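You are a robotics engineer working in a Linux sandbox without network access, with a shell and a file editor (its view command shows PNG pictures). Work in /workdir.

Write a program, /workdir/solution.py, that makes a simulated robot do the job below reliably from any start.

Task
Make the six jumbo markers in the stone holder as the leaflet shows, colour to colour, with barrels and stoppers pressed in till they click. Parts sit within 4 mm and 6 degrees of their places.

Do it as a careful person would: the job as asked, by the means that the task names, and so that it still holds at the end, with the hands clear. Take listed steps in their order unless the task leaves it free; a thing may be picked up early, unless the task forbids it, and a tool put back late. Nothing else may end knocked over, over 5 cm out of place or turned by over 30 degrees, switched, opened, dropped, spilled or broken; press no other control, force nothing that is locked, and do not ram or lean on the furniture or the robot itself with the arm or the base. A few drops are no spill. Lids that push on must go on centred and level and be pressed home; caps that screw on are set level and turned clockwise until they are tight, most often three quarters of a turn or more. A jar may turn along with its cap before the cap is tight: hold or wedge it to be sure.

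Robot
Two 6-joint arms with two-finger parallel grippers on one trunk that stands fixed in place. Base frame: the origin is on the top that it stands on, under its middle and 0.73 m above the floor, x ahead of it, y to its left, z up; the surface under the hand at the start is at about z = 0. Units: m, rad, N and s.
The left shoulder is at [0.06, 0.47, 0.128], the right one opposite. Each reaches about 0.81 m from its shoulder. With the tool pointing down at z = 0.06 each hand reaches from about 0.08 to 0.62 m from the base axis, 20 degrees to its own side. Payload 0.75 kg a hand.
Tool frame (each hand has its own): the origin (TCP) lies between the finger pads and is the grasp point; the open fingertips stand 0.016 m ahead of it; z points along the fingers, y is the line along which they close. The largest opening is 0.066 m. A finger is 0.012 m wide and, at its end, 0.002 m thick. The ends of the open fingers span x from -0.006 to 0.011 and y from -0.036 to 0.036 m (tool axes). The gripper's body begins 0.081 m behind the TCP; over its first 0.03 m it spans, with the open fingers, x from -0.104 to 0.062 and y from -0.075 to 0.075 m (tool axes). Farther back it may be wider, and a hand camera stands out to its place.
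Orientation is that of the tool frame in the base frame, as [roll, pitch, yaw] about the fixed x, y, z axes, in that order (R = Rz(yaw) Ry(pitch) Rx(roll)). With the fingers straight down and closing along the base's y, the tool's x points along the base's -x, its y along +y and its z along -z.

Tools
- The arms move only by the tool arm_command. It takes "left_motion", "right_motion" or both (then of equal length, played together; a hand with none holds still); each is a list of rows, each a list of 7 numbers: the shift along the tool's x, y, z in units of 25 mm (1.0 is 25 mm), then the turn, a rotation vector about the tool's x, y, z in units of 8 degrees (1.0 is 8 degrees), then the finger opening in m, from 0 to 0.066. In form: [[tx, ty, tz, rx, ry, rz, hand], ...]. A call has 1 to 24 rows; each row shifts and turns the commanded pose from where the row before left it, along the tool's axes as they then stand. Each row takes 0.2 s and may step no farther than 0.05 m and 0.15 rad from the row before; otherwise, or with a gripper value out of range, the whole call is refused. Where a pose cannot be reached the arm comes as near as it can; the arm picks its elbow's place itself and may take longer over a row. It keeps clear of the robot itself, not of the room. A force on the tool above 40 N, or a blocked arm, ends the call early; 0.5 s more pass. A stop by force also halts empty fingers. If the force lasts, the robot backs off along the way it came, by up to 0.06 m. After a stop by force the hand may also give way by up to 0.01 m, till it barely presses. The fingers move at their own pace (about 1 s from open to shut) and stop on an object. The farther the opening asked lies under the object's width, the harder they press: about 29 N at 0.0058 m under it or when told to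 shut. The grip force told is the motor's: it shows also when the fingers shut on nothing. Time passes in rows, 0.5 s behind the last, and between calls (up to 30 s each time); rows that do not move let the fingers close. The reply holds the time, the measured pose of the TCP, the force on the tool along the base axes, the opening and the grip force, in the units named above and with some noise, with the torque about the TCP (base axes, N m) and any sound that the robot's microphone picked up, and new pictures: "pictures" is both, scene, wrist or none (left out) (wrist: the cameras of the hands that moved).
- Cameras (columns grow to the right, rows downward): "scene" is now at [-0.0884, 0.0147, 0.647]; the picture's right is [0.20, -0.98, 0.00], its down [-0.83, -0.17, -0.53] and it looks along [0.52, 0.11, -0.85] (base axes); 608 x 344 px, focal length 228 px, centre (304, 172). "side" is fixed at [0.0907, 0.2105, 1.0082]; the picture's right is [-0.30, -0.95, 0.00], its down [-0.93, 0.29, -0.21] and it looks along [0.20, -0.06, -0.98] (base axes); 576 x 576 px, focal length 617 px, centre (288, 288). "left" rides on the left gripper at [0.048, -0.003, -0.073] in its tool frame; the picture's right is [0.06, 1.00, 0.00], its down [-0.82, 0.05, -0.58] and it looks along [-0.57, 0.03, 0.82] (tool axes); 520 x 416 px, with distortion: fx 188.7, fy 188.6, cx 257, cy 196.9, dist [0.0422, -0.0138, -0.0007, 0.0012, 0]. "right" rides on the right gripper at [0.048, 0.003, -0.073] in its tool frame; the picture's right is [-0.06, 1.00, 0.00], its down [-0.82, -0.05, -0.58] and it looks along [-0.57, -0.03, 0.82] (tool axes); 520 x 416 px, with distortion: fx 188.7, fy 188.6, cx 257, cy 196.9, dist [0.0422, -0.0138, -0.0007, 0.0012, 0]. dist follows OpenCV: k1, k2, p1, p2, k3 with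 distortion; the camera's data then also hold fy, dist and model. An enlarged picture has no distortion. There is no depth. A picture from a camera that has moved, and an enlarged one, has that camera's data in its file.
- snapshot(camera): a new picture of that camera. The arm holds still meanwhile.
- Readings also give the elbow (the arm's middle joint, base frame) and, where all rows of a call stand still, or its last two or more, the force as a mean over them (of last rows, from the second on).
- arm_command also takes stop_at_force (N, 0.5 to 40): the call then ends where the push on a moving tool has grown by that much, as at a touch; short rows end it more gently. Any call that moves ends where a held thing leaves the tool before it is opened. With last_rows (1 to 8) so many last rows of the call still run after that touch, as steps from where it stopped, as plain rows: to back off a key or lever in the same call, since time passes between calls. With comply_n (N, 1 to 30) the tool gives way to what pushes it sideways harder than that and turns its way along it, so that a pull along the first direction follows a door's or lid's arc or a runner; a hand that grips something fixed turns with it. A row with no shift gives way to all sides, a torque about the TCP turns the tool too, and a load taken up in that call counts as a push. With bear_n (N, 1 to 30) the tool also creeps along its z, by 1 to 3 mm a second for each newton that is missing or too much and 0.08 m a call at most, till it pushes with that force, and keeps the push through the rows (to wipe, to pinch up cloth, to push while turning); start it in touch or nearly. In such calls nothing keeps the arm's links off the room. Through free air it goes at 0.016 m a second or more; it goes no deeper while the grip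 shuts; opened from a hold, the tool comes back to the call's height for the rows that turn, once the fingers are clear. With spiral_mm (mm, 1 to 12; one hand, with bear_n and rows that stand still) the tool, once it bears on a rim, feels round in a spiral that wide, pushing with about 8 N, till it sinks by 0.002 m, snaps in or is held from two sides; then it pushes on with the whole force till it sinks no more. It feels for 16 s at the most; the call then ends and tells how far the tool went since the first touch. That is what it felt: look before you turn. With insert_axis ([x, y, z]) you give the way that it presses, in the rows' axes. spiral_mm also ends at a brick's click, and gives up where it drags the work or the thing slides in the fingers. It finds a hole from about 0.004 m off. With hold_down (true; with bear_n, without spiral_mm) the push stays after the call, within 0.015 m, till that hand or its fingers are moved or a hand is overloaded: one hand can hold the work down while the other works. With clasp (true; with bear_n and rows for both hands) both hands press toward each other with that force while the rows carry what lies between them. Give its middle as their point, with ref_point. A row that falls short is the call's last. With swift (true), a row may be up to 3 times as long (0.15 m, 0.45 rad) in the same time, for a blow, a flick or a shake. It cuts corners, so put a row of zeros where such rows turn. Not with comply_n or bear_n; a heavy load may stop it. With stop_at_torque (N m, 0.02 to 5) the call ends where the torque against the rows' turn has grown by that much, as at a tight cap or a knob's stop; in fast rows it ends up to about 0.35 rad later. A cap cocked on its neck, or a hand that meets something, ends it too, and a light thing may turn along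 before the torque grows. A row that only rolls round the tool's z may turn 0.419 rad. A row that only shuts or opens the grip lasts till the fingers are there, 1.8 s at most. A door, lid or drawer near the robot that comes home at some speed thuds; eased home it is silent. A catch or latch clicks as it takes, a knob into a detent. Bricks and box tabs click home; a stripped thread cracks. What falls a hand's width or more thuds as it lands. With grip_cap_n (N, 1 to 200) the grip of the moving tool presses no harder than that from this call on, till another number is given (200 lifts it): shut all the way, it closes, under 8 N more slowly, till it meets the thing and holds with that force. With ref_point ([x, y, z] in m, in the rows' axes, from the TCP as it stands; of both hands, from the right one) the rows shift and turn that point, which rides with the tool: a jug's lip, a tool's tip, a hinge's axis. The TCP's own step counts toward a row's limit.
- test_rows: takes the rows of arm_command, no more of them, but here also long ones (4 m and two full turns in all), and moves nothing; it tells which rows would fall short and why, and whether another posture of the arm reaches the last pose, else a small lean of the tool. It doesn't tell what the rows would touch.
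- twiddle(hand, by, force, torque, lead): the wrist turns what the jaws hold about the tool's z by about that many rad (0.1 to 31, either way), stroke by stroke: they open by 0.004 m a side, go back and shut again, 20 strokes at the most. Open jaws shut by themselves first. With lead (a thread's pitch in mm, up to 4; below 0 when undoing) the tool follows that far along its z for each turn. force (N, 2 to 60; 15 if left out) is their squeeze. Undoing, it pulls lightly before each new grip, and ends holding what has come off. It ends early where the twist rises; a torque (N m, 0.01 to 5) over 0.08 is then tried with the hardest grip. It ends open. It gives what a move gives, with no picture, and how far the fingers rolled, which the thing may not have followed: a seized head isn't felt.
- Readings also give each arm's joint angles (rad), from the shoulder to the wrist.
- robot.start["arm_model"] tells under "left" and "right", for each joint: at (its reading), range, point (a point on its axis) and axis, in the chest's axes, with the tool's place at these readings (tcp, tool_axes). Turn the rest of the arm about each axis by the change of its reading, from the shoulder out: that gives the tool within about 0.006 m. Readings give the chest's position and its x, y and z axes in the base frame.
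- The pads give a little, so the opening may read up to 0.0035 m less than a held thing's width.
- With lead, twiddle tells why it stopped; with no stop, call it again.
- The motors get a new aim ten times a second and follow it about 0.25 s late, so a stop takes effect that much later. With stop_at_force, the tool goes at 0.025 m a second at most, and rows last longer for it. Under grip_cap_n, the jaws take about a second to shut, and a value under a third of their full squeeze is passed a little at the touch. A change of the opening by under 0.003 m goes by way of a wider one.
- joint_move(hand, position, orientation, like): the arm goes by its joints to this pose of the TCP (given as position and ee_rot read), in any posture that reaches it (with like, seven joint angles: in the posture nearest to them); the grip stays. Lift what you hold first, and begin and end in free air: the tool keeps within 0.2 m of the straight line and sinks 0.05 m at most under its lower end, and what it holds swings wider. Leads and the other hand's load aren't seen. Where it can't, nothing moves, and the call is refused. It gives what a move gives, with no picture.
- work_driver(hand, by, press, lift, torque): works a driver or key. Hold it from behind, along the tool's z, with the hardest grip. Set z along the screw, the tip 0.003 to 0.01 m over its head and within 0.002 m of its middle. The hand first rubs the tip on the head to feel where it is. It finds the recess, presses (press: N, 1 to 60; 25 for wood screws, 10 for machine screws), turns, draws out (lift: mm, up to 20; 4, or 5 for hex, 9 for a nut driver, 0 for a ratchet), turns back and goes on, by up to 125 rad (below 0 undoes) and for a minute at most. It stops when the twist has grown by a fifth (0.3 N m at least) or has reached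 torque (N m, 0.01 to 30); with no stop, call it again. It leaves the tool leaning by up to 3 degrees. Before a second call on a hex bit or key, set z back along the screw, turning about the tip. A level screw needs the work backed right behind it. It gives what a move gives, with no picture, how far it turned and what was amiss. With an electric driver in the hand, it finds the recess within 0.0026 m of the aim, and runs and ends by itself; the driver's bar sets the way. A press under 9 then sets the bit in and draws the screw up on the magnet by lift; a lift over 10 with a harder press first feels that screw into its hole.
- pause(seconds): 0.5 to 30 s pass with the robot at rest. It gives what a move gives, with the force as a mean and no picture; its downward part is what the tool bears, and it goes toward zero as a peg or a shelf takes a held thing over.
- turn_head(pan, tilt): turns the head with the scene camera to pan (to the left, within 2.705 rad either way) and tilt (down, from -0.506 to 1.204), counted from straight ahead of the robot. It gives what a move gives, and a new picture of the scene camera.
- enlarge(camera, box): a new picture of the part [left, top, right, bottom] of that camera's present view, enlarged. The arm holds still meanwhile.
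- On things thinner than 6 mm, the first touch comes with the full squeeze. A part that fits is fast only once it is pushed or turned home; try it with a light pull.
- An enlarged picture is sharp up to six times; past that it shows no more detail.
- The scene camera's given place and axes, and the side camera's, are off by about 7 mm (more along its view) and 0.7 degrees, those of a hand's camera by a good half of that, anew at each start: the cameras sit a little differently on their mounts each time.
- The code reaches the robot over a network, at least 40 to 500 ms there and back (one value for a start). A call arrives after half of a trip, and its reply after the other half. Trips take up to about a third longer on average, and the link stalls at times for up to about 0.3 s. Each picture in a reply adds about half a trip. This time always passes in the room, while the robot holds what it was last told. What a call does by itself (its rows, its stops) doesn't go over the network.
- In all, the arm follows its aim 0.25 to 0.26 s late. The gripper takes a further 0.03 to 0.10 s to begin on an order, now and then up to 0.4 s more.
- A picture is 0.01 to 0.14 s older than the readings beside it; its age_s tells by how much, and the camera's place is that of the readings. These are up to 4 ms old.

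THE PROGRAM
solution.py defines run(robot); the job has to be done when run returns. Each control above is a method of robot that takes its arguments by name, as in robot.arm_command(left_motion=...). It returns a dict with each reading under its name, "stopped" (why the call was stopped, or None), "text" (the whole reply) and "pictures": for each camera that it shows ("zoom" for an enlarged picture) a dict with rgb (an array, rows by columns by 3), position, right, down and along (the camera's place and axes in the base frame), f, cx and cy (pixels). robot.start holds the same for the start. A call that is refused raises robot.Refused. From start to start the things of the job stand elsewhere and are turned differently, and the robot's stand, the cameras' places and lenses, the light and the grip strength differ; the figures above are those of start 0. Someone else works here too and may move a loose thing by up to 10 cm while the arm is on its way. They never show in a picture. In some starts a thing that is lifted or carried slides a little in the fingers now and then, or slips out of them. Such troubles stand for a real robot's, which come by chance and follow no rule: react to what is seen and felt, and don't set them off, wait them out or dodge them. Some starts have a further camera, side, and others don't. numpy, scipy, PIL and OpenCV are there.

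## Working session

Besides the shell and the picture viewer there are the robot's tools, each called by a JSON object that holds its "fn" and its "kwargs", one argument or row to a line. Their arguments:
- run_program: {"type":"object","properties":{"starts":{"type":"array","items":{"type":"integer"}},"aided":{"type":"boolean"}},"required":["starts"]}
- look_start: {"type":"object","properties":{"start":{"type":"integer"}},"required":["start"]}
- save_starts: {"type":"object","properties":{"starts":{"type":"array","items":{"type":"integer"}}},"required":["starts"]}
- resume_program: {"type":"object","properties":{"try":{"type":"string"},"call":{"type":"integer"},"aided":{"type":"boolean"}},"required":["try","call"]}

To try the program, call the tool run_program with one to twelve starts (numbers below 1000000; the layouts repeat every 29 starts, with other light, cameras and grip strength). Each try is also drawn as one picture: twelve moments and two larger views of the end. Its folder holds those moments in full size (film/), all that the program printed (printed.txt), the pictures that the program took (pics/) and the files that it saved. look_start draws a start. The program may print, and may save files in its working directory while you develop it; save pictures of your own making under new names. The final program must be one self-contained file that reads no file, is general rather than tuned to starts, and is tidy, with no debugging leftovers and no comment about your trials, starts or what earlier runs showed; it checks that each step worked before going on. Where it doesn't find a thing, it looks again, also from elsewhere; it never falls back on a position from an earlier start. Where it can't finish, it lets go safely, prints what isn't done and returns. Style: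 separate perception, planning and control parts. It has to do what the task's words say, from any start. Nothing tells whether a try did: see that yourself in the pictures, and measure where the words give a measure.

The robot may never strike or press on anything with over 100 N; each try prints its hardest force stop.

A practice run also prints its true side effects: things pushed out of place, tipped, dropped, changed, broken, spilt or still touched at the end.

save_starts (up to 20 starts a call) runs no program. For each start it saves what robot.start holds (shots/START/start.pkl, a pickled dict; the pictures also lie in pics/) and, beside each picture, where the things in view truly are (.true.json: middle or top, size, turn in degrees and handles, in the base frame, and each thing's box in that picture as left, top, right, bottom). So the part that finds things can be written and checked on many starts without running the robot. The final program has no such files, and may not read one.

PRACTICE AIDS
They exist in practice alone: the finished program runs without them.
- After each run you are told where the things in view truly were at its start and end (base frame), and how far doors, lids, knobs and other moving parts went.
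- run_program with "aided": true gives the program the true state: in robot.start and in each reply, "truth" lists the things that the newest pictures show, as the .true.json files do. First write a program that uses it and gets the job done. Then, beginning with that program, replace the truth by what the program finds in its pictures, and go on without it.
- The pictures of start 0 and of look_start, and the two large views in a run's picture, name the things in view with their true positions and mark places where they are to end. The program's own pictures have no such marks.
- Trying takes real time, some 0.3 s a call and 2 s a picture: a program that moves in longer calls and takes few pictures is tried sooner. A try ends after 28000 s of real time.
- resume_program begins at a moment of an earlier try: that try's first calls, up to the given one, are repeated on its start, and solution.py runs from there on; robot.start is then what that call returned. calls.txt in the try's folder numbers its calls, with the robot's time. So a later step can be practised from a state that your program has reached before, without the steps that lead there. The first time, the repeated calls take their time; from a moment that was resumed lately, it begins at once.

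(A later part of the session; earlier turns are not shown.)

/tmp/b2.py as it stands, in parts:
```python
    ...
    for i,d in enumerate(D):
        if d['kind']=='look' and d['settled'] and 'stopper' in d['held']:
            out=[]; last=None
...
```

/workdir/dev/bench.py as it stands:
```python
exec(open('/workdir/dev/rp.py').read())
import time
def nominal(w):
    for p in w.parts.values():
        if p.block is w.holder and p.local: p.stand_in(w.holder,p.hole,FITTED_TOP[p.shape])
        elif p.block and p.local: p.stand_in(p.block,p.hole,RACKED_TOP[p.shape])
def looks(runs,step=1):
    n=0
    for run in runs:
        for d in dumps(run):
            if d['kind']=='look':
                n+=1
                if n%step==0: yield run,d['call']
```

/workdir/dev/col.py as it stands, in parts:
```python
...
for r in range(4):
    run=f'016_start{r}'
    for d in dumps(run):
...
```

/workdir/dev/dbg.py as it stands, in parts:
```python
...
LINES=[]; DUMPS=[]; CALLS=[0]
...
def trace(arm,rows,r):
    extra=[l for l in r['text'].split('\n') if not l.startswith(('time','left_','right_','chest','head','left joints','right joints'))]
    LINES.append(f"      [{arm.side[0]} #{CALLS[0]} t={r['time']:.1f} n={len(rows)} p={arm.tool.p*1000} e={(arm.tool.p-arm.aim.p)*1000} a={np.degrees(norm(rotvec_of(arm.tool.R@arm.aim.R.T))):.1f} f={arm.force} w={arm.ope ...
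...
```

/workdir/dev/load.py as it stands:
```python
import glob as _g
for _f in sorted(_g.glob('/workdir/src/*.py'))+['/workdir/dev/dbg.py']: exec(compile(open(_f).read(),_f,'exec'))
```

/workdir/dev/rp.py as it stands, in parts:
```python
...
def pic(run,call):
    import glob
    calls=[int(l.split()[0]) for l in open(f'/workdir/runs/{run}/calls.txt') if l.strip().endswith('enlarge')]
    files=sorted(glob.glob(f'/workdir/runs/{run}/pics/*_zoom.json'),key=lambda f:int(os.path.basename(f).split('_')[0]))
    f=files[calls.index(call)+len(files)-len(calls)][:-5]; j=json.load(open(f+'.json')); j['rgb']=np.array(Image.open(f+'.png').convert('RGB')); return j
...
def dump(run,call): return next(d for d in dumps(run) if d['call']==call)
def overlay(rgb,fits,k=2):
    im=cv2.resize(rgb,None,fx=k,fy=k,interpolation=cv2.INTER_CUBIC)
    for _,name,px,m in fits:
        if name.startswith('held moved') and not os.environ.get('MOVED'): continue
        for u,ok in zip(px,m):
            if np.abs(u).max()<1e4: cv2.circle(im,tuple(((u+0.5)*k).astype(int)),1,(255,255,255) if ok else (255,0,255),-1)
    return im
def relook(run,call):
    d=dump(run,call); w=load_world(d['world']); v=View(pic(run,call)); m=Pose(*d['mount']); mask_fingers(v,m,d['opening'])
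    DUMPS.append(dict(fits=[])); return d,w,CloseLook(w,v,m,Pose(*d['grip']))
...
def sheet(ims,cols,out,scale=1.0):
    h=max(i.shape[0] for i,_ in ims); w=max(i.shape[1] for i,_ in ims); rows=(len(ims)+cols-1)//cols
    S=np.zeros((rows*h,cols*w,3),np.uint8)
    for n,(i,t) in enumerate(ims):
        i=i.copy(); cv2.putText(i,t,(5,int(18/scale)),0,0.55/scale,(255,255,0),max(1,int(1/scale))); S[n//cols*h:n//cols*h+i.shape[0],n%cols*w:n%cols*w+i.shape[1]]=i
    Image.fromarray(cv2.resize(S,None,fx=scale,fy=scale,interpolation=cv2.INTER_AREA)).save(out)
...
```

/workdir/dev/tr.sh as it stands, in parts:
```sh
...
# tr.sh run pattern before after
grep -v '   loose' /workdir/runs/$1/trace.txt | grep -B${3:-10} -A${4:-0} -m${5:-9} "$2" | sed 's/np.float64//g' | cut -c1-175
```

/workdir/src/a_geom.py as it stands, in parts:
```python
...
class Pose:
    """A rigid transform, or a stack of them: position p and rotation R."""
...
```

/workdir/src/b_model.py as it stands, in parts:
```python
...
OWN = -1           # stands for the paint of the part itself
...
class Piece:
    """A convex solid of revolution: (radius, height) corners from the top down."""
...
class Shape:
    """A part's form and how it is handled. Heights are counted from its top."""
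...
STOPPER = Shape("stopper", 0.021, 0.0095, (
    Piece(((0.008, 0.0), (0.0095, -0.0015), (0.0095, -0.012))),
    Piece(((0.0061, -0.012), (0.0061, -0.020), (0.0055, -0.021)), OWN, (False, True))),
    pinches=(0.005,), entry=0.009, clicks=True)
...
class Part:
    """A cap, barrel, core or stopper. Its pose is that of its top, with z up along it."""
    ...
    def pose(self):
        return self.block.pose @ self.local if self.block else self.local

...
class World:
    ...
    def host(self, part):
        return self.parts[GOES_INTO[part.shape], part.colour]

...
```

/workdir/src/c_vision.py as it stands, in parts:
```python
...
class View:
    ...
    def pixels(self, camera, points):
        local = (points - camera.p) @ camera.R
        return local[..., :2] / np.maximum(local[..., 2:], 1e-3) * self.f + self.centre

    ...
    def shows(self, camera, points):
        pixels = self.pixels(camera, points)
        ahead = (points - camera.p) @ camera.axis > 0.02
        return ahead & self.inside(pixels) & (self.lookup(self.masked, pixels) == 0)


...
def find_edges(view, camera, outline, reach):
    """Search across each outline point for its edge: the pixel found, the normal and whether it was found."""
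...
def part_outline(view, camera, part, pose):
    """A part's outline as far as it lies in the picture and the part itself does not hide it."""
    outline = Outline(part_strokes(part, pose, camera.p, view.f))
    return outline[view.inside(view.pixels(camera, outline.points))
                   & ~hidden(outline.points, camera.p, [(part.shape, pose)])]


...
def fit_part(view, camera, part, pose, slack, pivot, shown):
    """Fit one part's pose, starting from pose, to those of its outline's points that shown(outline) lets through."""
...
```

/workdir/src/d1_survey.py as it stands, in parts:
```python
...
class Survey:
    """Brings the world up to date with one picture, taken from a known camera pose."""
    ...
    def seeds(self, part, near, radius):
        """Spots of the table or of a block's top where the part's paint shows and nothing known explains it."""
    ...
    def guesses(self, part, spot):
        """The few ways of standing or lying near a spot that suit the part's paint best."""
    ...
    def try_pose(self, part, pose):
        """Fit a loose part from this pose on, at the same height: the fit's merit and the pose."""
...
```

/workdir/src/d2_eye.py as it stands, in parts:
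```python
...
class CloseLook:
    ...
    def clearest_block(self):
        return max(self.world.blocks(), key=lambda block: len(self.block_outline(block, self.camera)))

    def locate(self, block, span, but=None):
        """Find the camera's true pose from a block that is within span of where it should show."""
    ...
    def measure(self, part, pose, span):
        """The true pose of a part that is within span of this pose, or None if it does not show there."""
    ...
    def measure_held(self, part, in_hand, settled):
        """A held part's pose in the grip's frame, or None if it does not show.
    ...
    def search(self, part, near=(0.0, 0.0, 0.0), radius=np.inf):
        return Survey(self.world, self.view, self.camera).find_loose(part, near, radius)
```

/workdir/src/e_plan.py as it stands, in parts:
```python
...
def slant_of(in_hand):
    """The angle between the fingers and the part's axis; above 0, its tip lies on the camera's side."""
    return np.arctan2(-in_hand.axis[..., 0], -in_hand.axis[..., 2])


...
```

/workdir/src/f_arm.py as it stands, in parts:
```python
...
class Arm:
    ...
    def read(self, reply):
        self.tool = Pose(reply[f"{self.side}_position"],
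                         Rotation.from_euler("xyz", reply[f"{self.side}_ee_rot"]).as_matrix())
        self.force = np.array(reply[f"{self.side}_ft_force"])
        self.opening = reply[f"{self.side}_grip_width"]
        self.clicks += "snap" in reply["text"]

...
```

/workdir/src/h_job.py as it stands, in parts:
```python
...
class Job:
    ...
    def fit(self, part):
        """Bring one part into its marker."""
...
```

View /tmp/see.png

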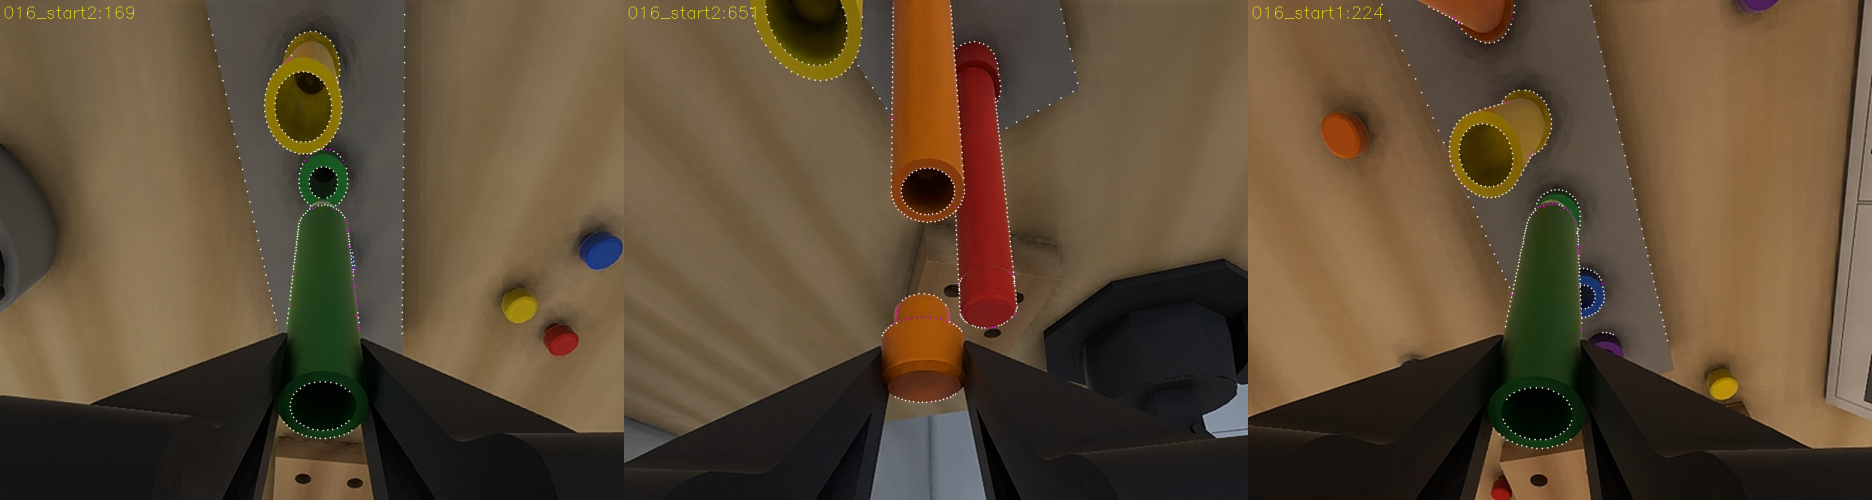

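```bash
cd /workdir; export OMP_NUM_THREADS=1 OPENBLAS_NUM_THREADS=1; cat > /tmp/b4.py <<'E'
exec(open('/workdir/dev/bench.py').read())
ims=[]
for run,call in looks([f'016_start{i}' for i in (0,2,3)]):
    d=dump(run,call)
    if d['held'] and 'stopper' in d['held'] and d['span']==0.012 and len(ims)<12:
        d,w,L=relook(run,call); nominal(w); part=w.named[d['held']]; ih=L.measure_held(part,Pose(*d['in_hand']),False)
        im=overlay(pic(run,call)['rgb'],DUMPS[-1]['fits'][:1],4); c=(L.view.pixels(L.mount,ih(STOPPER.tip/2))*4).astype(int)
        ims.append((np.clip(im[c[1]-240:c[1]+240,c[0]-200:c[0]+200]*1.5,0,255).astype(np.uint8),f'{run[-1]}:{call} {np.degrees(slant_of(ih)):.0f}'))
        LINES.clear(); L.locate(w.holder,.012); h=w.host(part); L.measure(h,h.pose,.004); print(LINES)
sheet(ims,4,'/tmp/see.png',1.0)
E
python3 /tmp/b4.py
```

```text
['    locate holder 0 0.0 [0. 0. 0.] [0. 0. 0.]', '    measure red barrel 0 0.0 [-0. -0. -0.] [-0. -0.  1.]']
['    locate holder 425 0.93 [-0.91  0.8  -0.03] [-0.08 -0.29 -0.1 ]', '    measure red barrel 118 0.98 [ 0.76 -0.76 -0.13] [ 0. -0.  1.]']
['    locate holder 448 0.91 [-0.82  0.78 -0.58] [-0.15 -0.35  0.  ]', '    measure orange barrel 120 0.98 [ 0.59 -0.78 -0.14] [ 0.01 -0.    1.  ]']
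['    locate holder 404 0.9 [ 0.31  2.37 -3.06] [-0.7   0.03 -0.1 ]', '    measure yellow barrel 112 0.98 [-0.38 -0.02  0.01] [-0. -0.  1.]']
['    locate holder 344 0.9 [-0.85 -0.68  2.7 ] [ 0.37 -0.43 -0.46]', '    measure green barrel 109 0.88 [ 0.22 -0.18 -0.18] [0. 0. 1.]']
['    locate holder 246 0.87 [-0.77  1.86  3.65] [ 0.09 -0.57 -0.41]', '    measure blue barrel 95 0.92 [ 1.12  0.75 -0.08] [0.01 0.01 1.  ]']
['    locate holder 228 0.84 [-1.04  3.27  1.34] [-1.31 -0.57 -0.46]', '    measure blue barrel 88 0.88 [ 0.54 -0.2  -0.05] [0.01 0.   1.  ]']
['    locate holder 411 0.87 [-0.77  3.72 -1.09] [-0.46 -0.3   0.06]', '    measure red barrel 118 0.9 [0.3  1.06 0.03] [0.   0.01 1.  ]']
['    locate holder 326 0.97 [ 0.19  2.94 -5.2 ] [-0.3  -0.79  0.77]', '    measure orange barrel 137 1.0 [-0.07 -0.37  0.08] [-0. -0.  1.]']
['    locate holder 323 0.9 [-1.17  2.12 -0.7 ] [-0.39 -0.2   0.29]', '    measure yellow barrel 107 1.0 [0.39 1.16 0.07] [0.   0.01 1.  ]']
['    locate holder 440 0.96 [-1.54 -1.49  2.9 ] [-0.1  -0.31 -0.12]', '    measure green barrel 145 0.99 [ 0.03  1.82 -0.08] [-0.    0.01  1.  ]']
['    locate holder 498 0.95 [-0.43  0.43  0.53] [ 0.01 -0.09 -0.03]', '    measure blue barrel 134 0.99 [-0.29  0.01 -0.16] [-0.   -0.01  1.  ]']
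```

View /tmp/see.png

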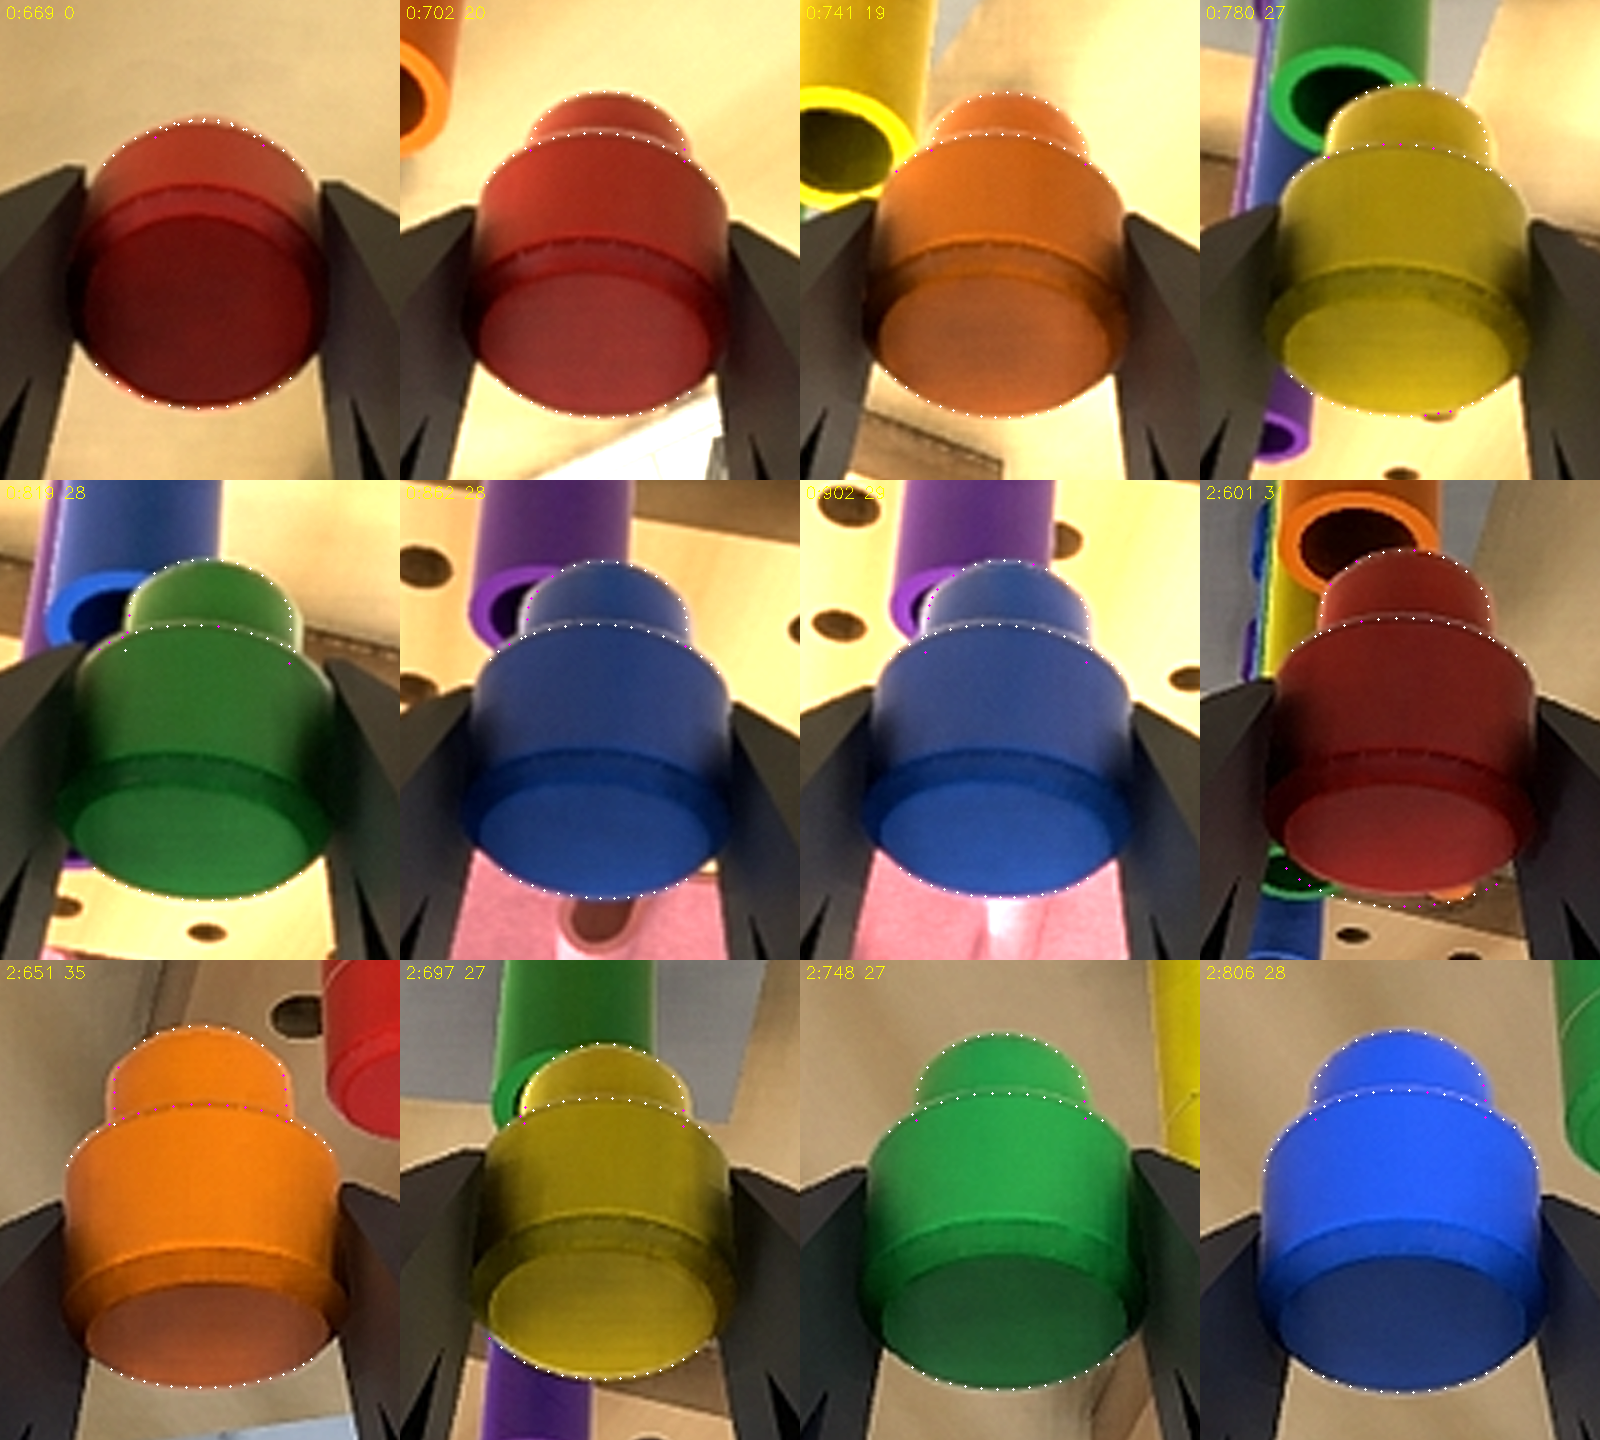

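```bash
cd /workdir; export OMP_NUM_THREADS=1 OPENBLAS_NUM_THREADS=1; cat > /tmp/b5.py <<'E'
exec(open('/workdir/dev/bench.py').read())
cases=[]
for run,call in looks([f'016_start{i}' for i in (0,2,3)]):
    d=dump(run,call)
    if d['held'] and 'stopper' in d['held'] and d['span']==0.012 and d['block']:
        d,w,L=relook(run,call); part=w.named[d['held']]; ih=L.measure_held(part,Pose(*d['in_hand']),False)
        cases.append((L.view,L.mount,part.colour,ih))
    if run[-1]=='2' and 828<call<845 and not d['held'] and not d['block']:
        d,w,L=relook(run,call); part=w.named['purple stopper']; p=L.search(part,part.pose.p,0.1); print(call,p and p.p)
        if p: cases+= [(L.view,L.camera,5,p)]*3
def shape(x):
    tr,tc,hl,pr,pe,pc,ln=x
    return Shape('s',ln,0.0095,(Piece(((tr,0.0),(0.0095,-tc),(0.0095,-hl))),Piece(((pr,-hl),(pr,-ln+pc),(pe,-ln)),OWN,(False,True))))
def cost(x):
    tot=0
    for v,cam,c,p in cases:
        part=Part(shape(x),c); q,fit=fit_part(v,cam,part,p,(0.004,0.004,0.004,0.03,0.06,0.03),p.p,lambda o:v.shows(cam,o.points))
        f,n,ok=find_edges(v,fit.camera,fit.outline,2); m=((f-v.pixels(fit.camera,fit.outline.points))*n).sum(1)
        tot+=np.minimum(m[ok]**2,0.6**2).mean()
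    return np.sqrt(tot/len(cases))
x=np.array([8,1.5,12,6.4,5.5,1,21])/1000; best=cost(x); print(len(cases),cost(np.array([8,1.5,12,6.1,5.5,1,21])/1000),best)
for st in (.0003,.0002,.0001):
    for i in range(6):
        for s in (1,-1):
            while True:
                y=x.copy(); y[i]+=s*st; c=cost(y)
                if c<best-1e-3: x,best=y,c
                else: break
    print(x*1000,round(best,3),flush=True)
E
time python3 /tmp/b5.py
```

```text
835 [ 0.44 -0.25  0.01]
838 [ 0.44 -0.25  0.01]
843 [ 0.44 -0.25  0.01]
26 0.32997601253849385 0.3099591733544549
[ 8.   1.5 12.   6.4  5.5  1.3 21. ] 0.3
[ 8.   1.5 12.   6.4  5.3  1.5 21. ] 0.294
[ 8.1  1.5 12.   6.4  5.3  1.5 21. ] 0.293
real	0m53.829s
user	0m53.078s
sys	0m0.773s
```

```bash
cd /workdir; export OMP_NUM_THREADS=1 OPENBLAS_NUM_THREADS=1; sed -i 's/Piece(((0.0061, -0.012), (0.0061, -0.020), (0.0055, -0.021))/Piece(((0.0064, -0.012), (0.0064, -0.0196), (0.0053, -0.021))/' src/b_model.py; python3 /tmp/b2.py; cat > /tmp/b4.py <<'E'
exec(open('/workdir/dev/bench.py').read())
ims=[];n=0
for run,call in looks([f'016_start{i}' for i in (0,2,3)]):
    d=dump(run,call)
    if d['held'] and 'stopper' not in d['held'] and d['span']==0.012:
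        n+=1
        if n%3: continue
        d,w,L=relook(run,call); nominal(w); part=w.named[d['held']]; ih=L.measure_held(part,Pose(*d['in_hand']),False)
        im=overlay(pic(run,call)['rgb'],DUMPS[-1]['fits'][:1],6); c=(L.view.pixels(L.mount,ih(part.shape.tip*.9))*6).astype(int)
        ims.append((np.clip(im[c[1]-170:c[1]+170,c[0]-170:c[0]+170]*1.4,0,255).astype(np.uint8),f'{run[-1]}:{call} {np.degrees(slant_of(ih)):.0f}'))
sheet(ims[:12],4,'/tmp/see.png',1.0)
E
python3 /tmp/b4.py
```

```text
Traceback (most recent call last):
  File "/tmp/b2.py", line 24, in <module>
    print(r,d['call'],d['held'],d['side'],*out,'first',last,snap-d['call'] if snap else None,np.round(np.degrees(slant_of(ih))),np.round(hp.axis[:2],3))
                                                                                                                                         ^^^^^^^
AttributeError: 'NoneType' object has no attribute 'axis'
```

View /tmp/see.png

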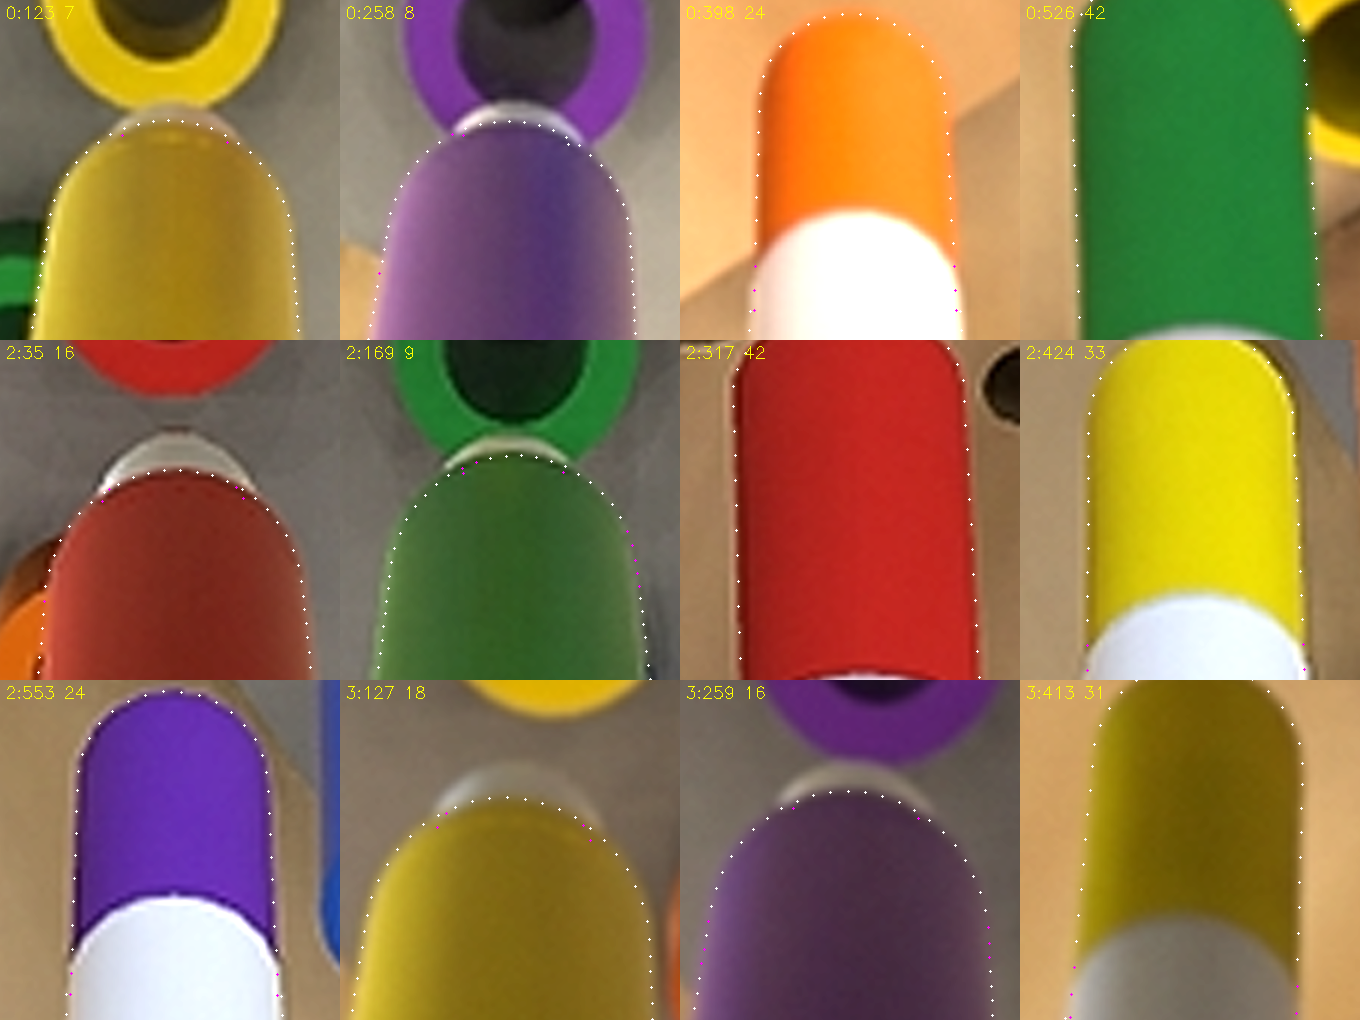

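```bash
cd /workdir; export OMP_NUM_THREADS=1 OPENBLAS_NUM_THREADS=1; sed -i "s/and 'stopper' in d\['held'\]:/and 'stopper' in d['held'] and d['block']:/" /tmp/b2.py; python3 /tmp/b2.py
```

```text
0 707 red stopper left [ 0.   0.4 -8.9] [ 1.1 -0.5 -8.8] [ 0.6 -0.4 -9.1] first [ 0.1  0.4 -8.3] 8 18.0 [ 0.01 -0.  ]
0 746 orange stopper left [ 1.5 -0.2 -9.4] [ 2.2 -1.  -9.3] [ 0.4  0.5 -9.3] first [ 0.4  0.5 -9.3] 8 21.0 [0.   0.01]
0 785 yellow stopper left [-0.1  1.  -9.1] [-0.4  0.4 -9.1] [-0.9  0.7 -9.1] first [-0.9  0.7 -9.1] 8 27.0 [-0.   -0.01]
0 825 green stopper left [-0.3 -1.8 -9.8] [ 1.  -1.2 -9.6] [ 1.2 -3.8 -9.9] first [ 1.  -2.8 -5.1] 11 27.0 [ 0.01 -0.  ]
0 868 blue stopper left [-1.3  0.6 -8.6] [-0.6  0.4 -8.1] [-0.6 -1.1 -8.6] first [ 0.5  0.7 -7.8] 47 29.0 [0.   0.01]
0 907 blue stopper left [-0.2 -0.7 -7.8] [ 0.1 -2.4 -8.1] [ 0.4 -2.3 -8.5] first [-0.5 -0.2 -7.7] 8 29.0 [0. 0.]
2 606 red stopper left [-1.4 -1.4 -9.2] [-0.9 -0.3 -7.4] [ 1.  -3.  -9.2] first [ 0.3 -1.8 -8.1] 16 32.0 [0.   0.01]
2 655 orange stopper right [-0.5 -1.6 -9. ] [ 0.2 -1.2 -9.2] [ 0.2 -1.2 -9.1] first [ 0.2 -1.2 -9.1] 16 36.0 [-0. -0.]
2 703 yellow stopper left [-2.1  0.9 -9.6] [-1.5 -0.  -8.9] [ 0.1 -0.7 -8.7] first [ 0.1 -0.7 -8.7] 8 27.0 [0. 0.]
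2 754 green stopper right [ -1.8  -6.8 -13.8] [ -1.5  -6.1 -13.6] [ -1.6  -6.1 -14.4] first [-0.3 -2.5 -1. ] 21 25.0 [-0.    0.01]
2 811 blue stopper right [ 1.   0.5 -9.6] [ 1.   1.9 -9.4] [ 0.8  1.4 -9. ] first [ 0.8  1.4 -9. ] 15 29.0 [-0.   -0.01]
2 862 purple stopper right [-1.2  0.4 -8.2] [-1.7 -0.3 -8.6] [-0.3  0.7 -8.7] first [-0.3  0.7 -8.7] 7 60.0 [-0.  0.]
3 629 red stopper left [-2.4  0.  -8. ] [-1.5 -0.2 -8.4] [-0.5 -0.3 -8.6] first [-0.5 -0.3 -8.6] 8 60.0 [-0.01 -0.02]
3 673 orange stopper right [ 1.5 -1.1 -8.3] [ 1.   0.7 -8.9] [ 1.2  0.9 -8.9] first [ 0.8  0.1 -7.7] 9 44.0 [-0.    0.01]
3 715 yellow stopper left [-0.4  0.7 -9.1] [-0.3  0.3 -9. ] [-0.1  0.5 -8.9] first [-0.1  0.5 -8.9] 7 29.0 [ 0.01 -0.  ]
3 753 green stopper left [ 0.3 -1.  -7.7] [ 0.5 -1.8 -9.1] [ 1.6 -3.1 -8.9] first [ 1.7 -2.2 -8.1] 18 25.0 [-0.01 -0.  ]
3 805 blue stopper right [ 1.7 -0.1 -7.7] [-0.   0.4 -8.6] [ 0.4 -0.7 -8.7] first [ 0.4 -0.7 -8.7] 10 38.0 [-0.  0.]
```

```bash
cd /workdir; export OMP_NUM_THREADS=1 OPENBLAS_NUM_THREADS=1; cat > /tmp/b6.py <<'E'
exec(open('/workdir/dev/bench.py').read())
import re
for r in (0,2,3):
    run=f'016_start{r}'; T=open(f'/workdir/runs/{run}/trace.txt').read().split('\n'); cur=None
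    for l in T:
        m=re.match(r'TAKE (\w+ stopper)',l)
        if m: cur=m[1]
        if l.startswith('PUT'): cur=None
        m=re.match(r'  LOOK #(\d+) \w+ span (0.04|0.012)',l)
        if m and cur:
            d,w,L=relook(run,int(m[1])); nominal(w); part=w.named[cur]; LINES.clear(); t=time.time()
            L.locate(L.clearest_block(),d['span']); p=L.search(part,part.pose.p,0.13)
            print(r,m[1],cur,LINES[0].split()[-8:][:0],' '.join(LINES[0].split('[')[0].split()[1:]),None if p is None else np.round((p.p-part.pose.p)*1000,1),p and np.round(p.axis,1),LINES[-1].replace('np.float64','').split('stopper')[1][:60],round(time.time()-t,1))
E
python3 /tmp/b6.py; cat dev/tsurvey.py dev/sv.py
```

```text
0 641 red stopper [] core rack 59 1.0 [ 0.7 -1.3 -0. ] [-0.  0.  1.]  0.93 [(0.93), (0.64), (0.57), (0.45), (0.34)] 0.5
0 651 red stopper [] core rack 51 0.84 [ 0.8 -1.2 -0. ] [-0.  0.  1.]  0.94 [(0.94), (0.65), (0.63), (0.5), (0.36)] 0.6
0 654 red stopper [] core rack 16 1.0 [ 0.8  0.5 -0. ] [-0.  0.  1.]  1.05 [(1.05), (0.59), (0.53), (0.53), (0.19)] 0.4
0 684 red stopper [] holder 0 0.0 [ 0.9 -1.6 -0. ] [-0.  0.  1.]  1.06 [(1.06), (0.71), (0.53), (0.53), (0.09)] 0.4
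0 687 red stopper [] holder 0 0.0 [-0.3 -0.1 -0. ] [-0.  0.  1.]  0.81 [(0.81), (0.58), (0.57), (0.52), (0.33)] 0.6
0 722 orange stopper [] holder 37 1.0 [-0.6  3.  -0. ] [0. 0. 1.]  1.04 [(1.04), (0.65), (0.61), (0.5), (0.42)] 0.7
0 725 orange stopper [] holder 12 1.0 [ 0.   0.2 -0. ] [-0.  0.  1.]  1.01 [(1.01), (0.62), (0.57), (0.51), (0.26)] 0.5
0 762 yellow stopper [] holder 90 0.98 [ 1.   0.2 -0. ] [-0.  0.  1.]  0.99 [(0.99), (0.67), (0.65), (0.57), (0.13)] 0.6
0 765 yellow stopper [] holder 61 0.98 [ 0.1  0.2 -0. ] [-0.  0.  1.]  1.03 [(1.03), (0.56), (0.56), (0.53), (0.15)] 0.5
0 800 green stopper [] holder 99 0.97 [-3.9  0.9 -0. ] [0. 0. 1.]  0.96 [(0.96), (0.7), (0.68), (0.59), (0.36)] 0.7
0 803 green stopper [] holder 77 0.99 [ 0.4 -0.2 -0. ] [0.  0.1 1. ]  0.84 [(0.84), (0.68), (0.59), (0.56), (0.07)] 0.6
0 843 blue stopper [] core rack 77 0.8 [-0.4 -1.4 -0. ] [-0.  0.  1.]  1.1 [(1.1), (0.83), (0.6), (0.59), (0.43)] 0.5
0 846 blue stopper [] core rack 8 1.0 [  5.  -10.5 -11.7] [ 0.4 -0.9 -0. ]  0.62 [(0.62), (0.58), (0.49), (0.36), (0.0)] 0.4
0 922 purple stopper [] core rack 48 1.0 [ 1.8  7.4 -0. ] [-0.  0.  1.]  0.89 [(0.89), (0.56), (0.51), (0.5), (0.47)] 0.5
0 932 purple stopper [] core rack 57 1.0 [ 2.9 -0.2 -0. ] [-0.  0.  1.]  0.92 [(0.92), (0.66), (0.64), (0.62), (0.36)] 0.7
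0 942 purple stopper [] core rack 48 1.0 [ 2.4  0.1 -0. ] [-0.  0.  1.]  0.89 [(0.89), (0.61), (0.61), (0.6), (0.54)] 0.6
2 583 red stopper [] core rack 25 0.96 [ 5.6 -6.3 -0. ] [-0.  0.  1.]  1.02 [(1.02), (0.74), (0.64), (0.54), (0.4)] 0.5
2 586 red stopper [] holder 0 0.0 [-5.1  2.9 -0. ] [-0.  0.  1.]  0.93 [(0.93), (0.62), (0.51), (0.49), (0.34)] 0.4
2 632 orange stopper [] core rack 83 0.76 [-1.7 -0.  -0. ] [-0.  0.  1.]  1.0 [(1.0), (0.59), (0.57), (0.53), (0.27), (0.27), (0.24), 2.0
2 635 orange stopper [] core rack 74 0.83 [ -1.4 -10.9 -11.8] [-0.2 -1.  -0. ]  0.68 [(0.68), (0.68), (0.68), (0.66), (0.64), (0.5), (0.42) 1.3
2 680 yellow stopper [] holder 0 0.0 [-1.7 -3.3 -0. ] [-0.  0.  1.]  1.01 [(1.01), (0.56), (0.54), (0.5), (0.4)] 0.4
2 683 yellow stopper [] holder 0 0.0 None None  0.57 [(0.57), (0.57), (0.5), (0.45), (0.11)] 0.4
2 720 green stopper [] holder 0 0.0 None None  0.58 [(0.58), (0.55), (0.47), (0.47), (0.15)] 0.4
2 730 green stopper [] holder 0 0.0 None None  0.55 [(0.55), (0.55), (0.52), (0.5), (0.25)] 0.4
2 733 green stopper [] holder 0 0.0 None None  0.49 [(0.49), (0.48), (0.47), (0.44), (0.23)] 0.4
2 788 blue stopper [] holder 0 0.0 [-3.5  7.6 -0. ] [-0. -0.  1.]  0.94 [(0.94), (0.66), (0.55), (0.53), (0.38)] 0.5
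2 791 blue stopper [] holder 0 0.0 [ 0.1 -0.2 -0. ] [-0.  -0.1  1. ]  0.94 [(0.94), (0.62), (0.53), (0.51), (0.49)] 0.4
2 835 purple stopper [] holder 0 0.0 [-6.   8.6 -0.2] [-1.  -0.1 -0. ]  0.9 [(0.9), (0.9), (0.89), (0.45), (0.38), (0.28), (0.13),  1.5
2 838 purple stopper [] holder 0 0.0 [ 0.4 -0.3 -0.1] [-1.  -0.1 -0. ]  0.89 [(0.89), (0.88), (0.52), (0.21), (0.15), (0.0), (0.0), 1.1
3 569 red stopper [] core rack 23 0.62 [-1.9  6.2 -0. ] [-0.  0.  1.]  1.01 [(1.01), (0.68), (0.53), (0.44), (0.21)] 0.5
3 572 red stopper [] core rack 10 0.67 [ 0.3 -0.9 -0. ] [-0.   0.1  1. ]  0.77 [(0.77), (0.55), (0.53), (0.5), (0.26)] 0.5
3 591 red stopper [] core rack 16 0.59 None None  0.0 [] 0.1
3 602 red stopper [] holder 34 1.0 [-3.7  5.  -0.1] [-0.3  1.  -0. ]  0.91 [(0.91), (0.91), (0.55), (0.53), (0.47), (0.45), (0.43 0.9
3 605 red stopper [] holder 18 1.0 [-0.9  0.6  0. ] [-0.2  1.  -0. ]  0.89 [(0.89), (0.89), (0.89), (0.56), (0.18)] 0.5
3 647 orange stopper [] holder 0 0.0 [ -3.1  -5.4 -11.7] [ 0.7 -0.7 -0. ]  0.73 [(0.73), (0.72), (0.67), (0.62), (0.62)] 0.4
3 650 orange stopper [] holder 0 0.0 [-0.2 -0.2 -0. ] [0. 0. 1.]  1.06 [(1.06), (0.7), (0.58), (0.43), (0.38)] 0.4
3 691 yellow stopper [] core rack 23 0.72 [ 3.  -4.7  0. ] [-0.  0.  1.]  1.05 [(1.05), (0.67), (0.62), (0.57), (0.57)] 0.4
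3 694 yellow stopper [] holder 0 0.0 [-1.4  3.1 -0. ] [-0.  0.  1.]  0.74 [(0.74), (0.59), (0.56), (0.53), (-0.0)] 0.4
3 729 green stopper [] core rack 92 0.87 [-0.3 -3.4 -0. ] [-0. -0.  1.]  1.02 [(1.02), (0.55), (0.5), (0.44), (0.35)] 0.6
3 732 green stopper [] core rack 72 0.84 [-0.2 -0.2 -0. ] [-0.  0.  1.]  1.07 [(1.07), (0.54), (0.48), (0.45), (0.09)] 0.6
3 780 blue stopper [] holder 42 0.89 [ 7.7  4.2 -0. ] [-0. -0.  1.]  1.05 [(1.05), (0.6), (0.58), (0.56), (0.28)] 0.5
3 783 blue stopper [] core rack 0 0.0 [-1.1 -0.4 -0. ] [-0. -0.  1.]  1.06 [(1.06), (0.56), (0.51), (0.49), (0.47)] 0.4
3 824 purple stopper [] holder 0 0.0 [-1.4  3.4 -0. ] [-0.  0.  1.]  1.08 [(1.08), (0.66), (0.61), (0.56), (0.5)] 0.3
3 834 purple stopper [] holder 0 0.0 [-1.4  2.8 -0. ] [-0. -0.  1.]  1.05 [(1.05), (0.73), (0.44), (0.44), (0.36)] 0.4
exec(open('/workdir/dev/load.py').read()); exec(open('/workdir/dev/sv.py').read())
import sys,time
def show(v,w,name,k=1.5):
    cam=v.stated; o=world_outline(v,cam,w,w.blocks()+w.located()); im=draw(v,[Fit(cam,o,np.ones(len(o),bool))],k)
    px=lambda P:tuple(((v.pixels(cam,P)+.5)*k).astype(int))
    if w.leaflet is not None: cv2.line(im,px(w.leaflet[0]),px(w.leaflet[1]),(255,0,0),2)
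    for s in w.bare_spots: cv2.circle(im,px(s),2,(0,90,0),-1)
    Image.fromarray(im).save(name)
for s in map(int,sys.argv[1:]) if sys.argv[1:] else OVER:
    LINES.clear(); v=View(over(s)); w=World(); S=Survey(w,v,v.stated); t0=time.time()
    ok=[S.find_holder(),S.find_rack(BARREL),S.find_rack(CORE)]; w.leaflet=S.find_leaflet(); w.bare_spots=S.find_bare_spots(); t1=time.time()
    for c in range(6): p=w.parts[STOPPER,c]; p.put(S.find_loose(p))
    T=truth_world(saved_truth(s)); e=lambda a,b:(a.p-b.p)[:2]*1000
    print(s,ok,f'{t1-t0:.1f}s {time.time()-t1:.1f}s','n',len(w.located()),'H',e(w.holder.pose,T.holder.pose),'B',e(w.racks[BARREL].pose,T.racks[BARREL].pose),'C',e(w.racks[CORE].pose,T.racks[CORE].pose),
      'S',' '.join('none' if not p.local else ('LIE' if p.pose.axis[2]<.7 else '')+(str(e(p.pose,T.parts[STOPPER,p.colour].pose).round()) if T.parts[STOPPER,p.colour].local else '?') for p in [w.parts[STOPPER,c] for c in range(6)]),flush=True)
    show(v,w,f'/tmp/sv{s}.png'); open(f'/tmp/sv{s}.txt','w').write('\n'.join(LINES)); pickle.dump(w,open(f'/tmp/world{s}.pkl','wb'))
import glob,os
def over(s):
    f=glob.glob(f'/workdir/runs/014_start{s}/pics.pkl')
    if f: return pickle.load(open(f[0],'rb'))['over']
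    P=pickle.load(open(f'/workdir/runs/013_start{s}/pics.pkl','rb'))
    return dict(P['t00'],rgb=np.vstack([np.hstack([P[f't{i}{j}']['rgb'] for i in range(2)]) for j in range(2)]))
OVER=[0,1,2,3,4,5,6,7,8,9,10,11,12,13,14,18,19]
```

```bash
cd /workdir; export OMP_NUM_THREADS=1 OPENBLAS_NUM_THREADS=1; cat > /tmp/b7.py <<'E'
exec(open('/workdir/dev/bench.py').read())
ims=[]
for r,c,n in ((2,720,'green'),(2,683,'yellow'),(0,846,'blue'),(2,635,'orange'),(3,647,'orange'),(3,591,'red')):
    run=f'016_start{r}'; d,w,L=relook(run,c); part=w.named[n+' stopper']; S=Survey(w,L.view,L.camera); v=L.view
    im=pic(run,c)['rgb'].copy(); im2=np.dstack([v.paints[part.colour]*255]*3).astype(np.uint8)
    for spot in S.seeds(part,part.pose.p,.13):
        g=S.guesses(part,spot)[0]; print(r,c,(spot-part.pose.p)*1000,(g.p-part.pose.p)*1000,g.axis)
        m,p=S.try_pose(part,g)
        for pose,col in ((g,(255,0,255)),(p,(255,255,255))):
            for u in v.pixels(L.camera,part_outline(v,L.camera,part,pose).points): cv2.circle(im,tuple(u.astype(int)),0,col,-1)
    u=np.clip(v.pixels(L.camera,part.pose.p).astype(int),80,330)
    ims+= [(cv2.resize(i[u[1]-80:u[1]+80,u[0]-80:u[0]+80],None,fx=2,fy=2),f'{r}:{c}') for i in (im,im2)]
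sheet(ims,4,'/tmp/see.png',1.0)
E
python3 /tmp/b7.py
```

```text
2 720 [ -3.67  -2.58 -21.  ] [ 0.33 -2.58  0.  ] [0. 0. 1.]
2 683 [ -2.42  -4.48 -21.  ] [-0.42 -0.48  0.  ] [0. 0. 1.]
0 846 [ -0.33  -8.2  -21.  ] [-0.33 -0.2   0.  ] [0. 0. 1.]
2 635 [ -0.25   4.93 -21.  ] [-0.25 -1.07  0.  ] [0. 0. 1.]
2 635 [-84.25 -65.07 -21.  ] [-86.25 -67.07   0.  ] [0. 0. 1.]
2 635 [-60.46 -23.55   5.  ] [-66.46 -25.55  26.  ] [0. 0. 1.]
2 635 [ -0.25 -23.07 -21.  ] [ -4.25 -13.07   0.  ] [0. 0. 1.]
3 647 [-13.62  -0.56 -21.  ] [-11.62   1.44   0.  ] [0. 0. 1.]
```

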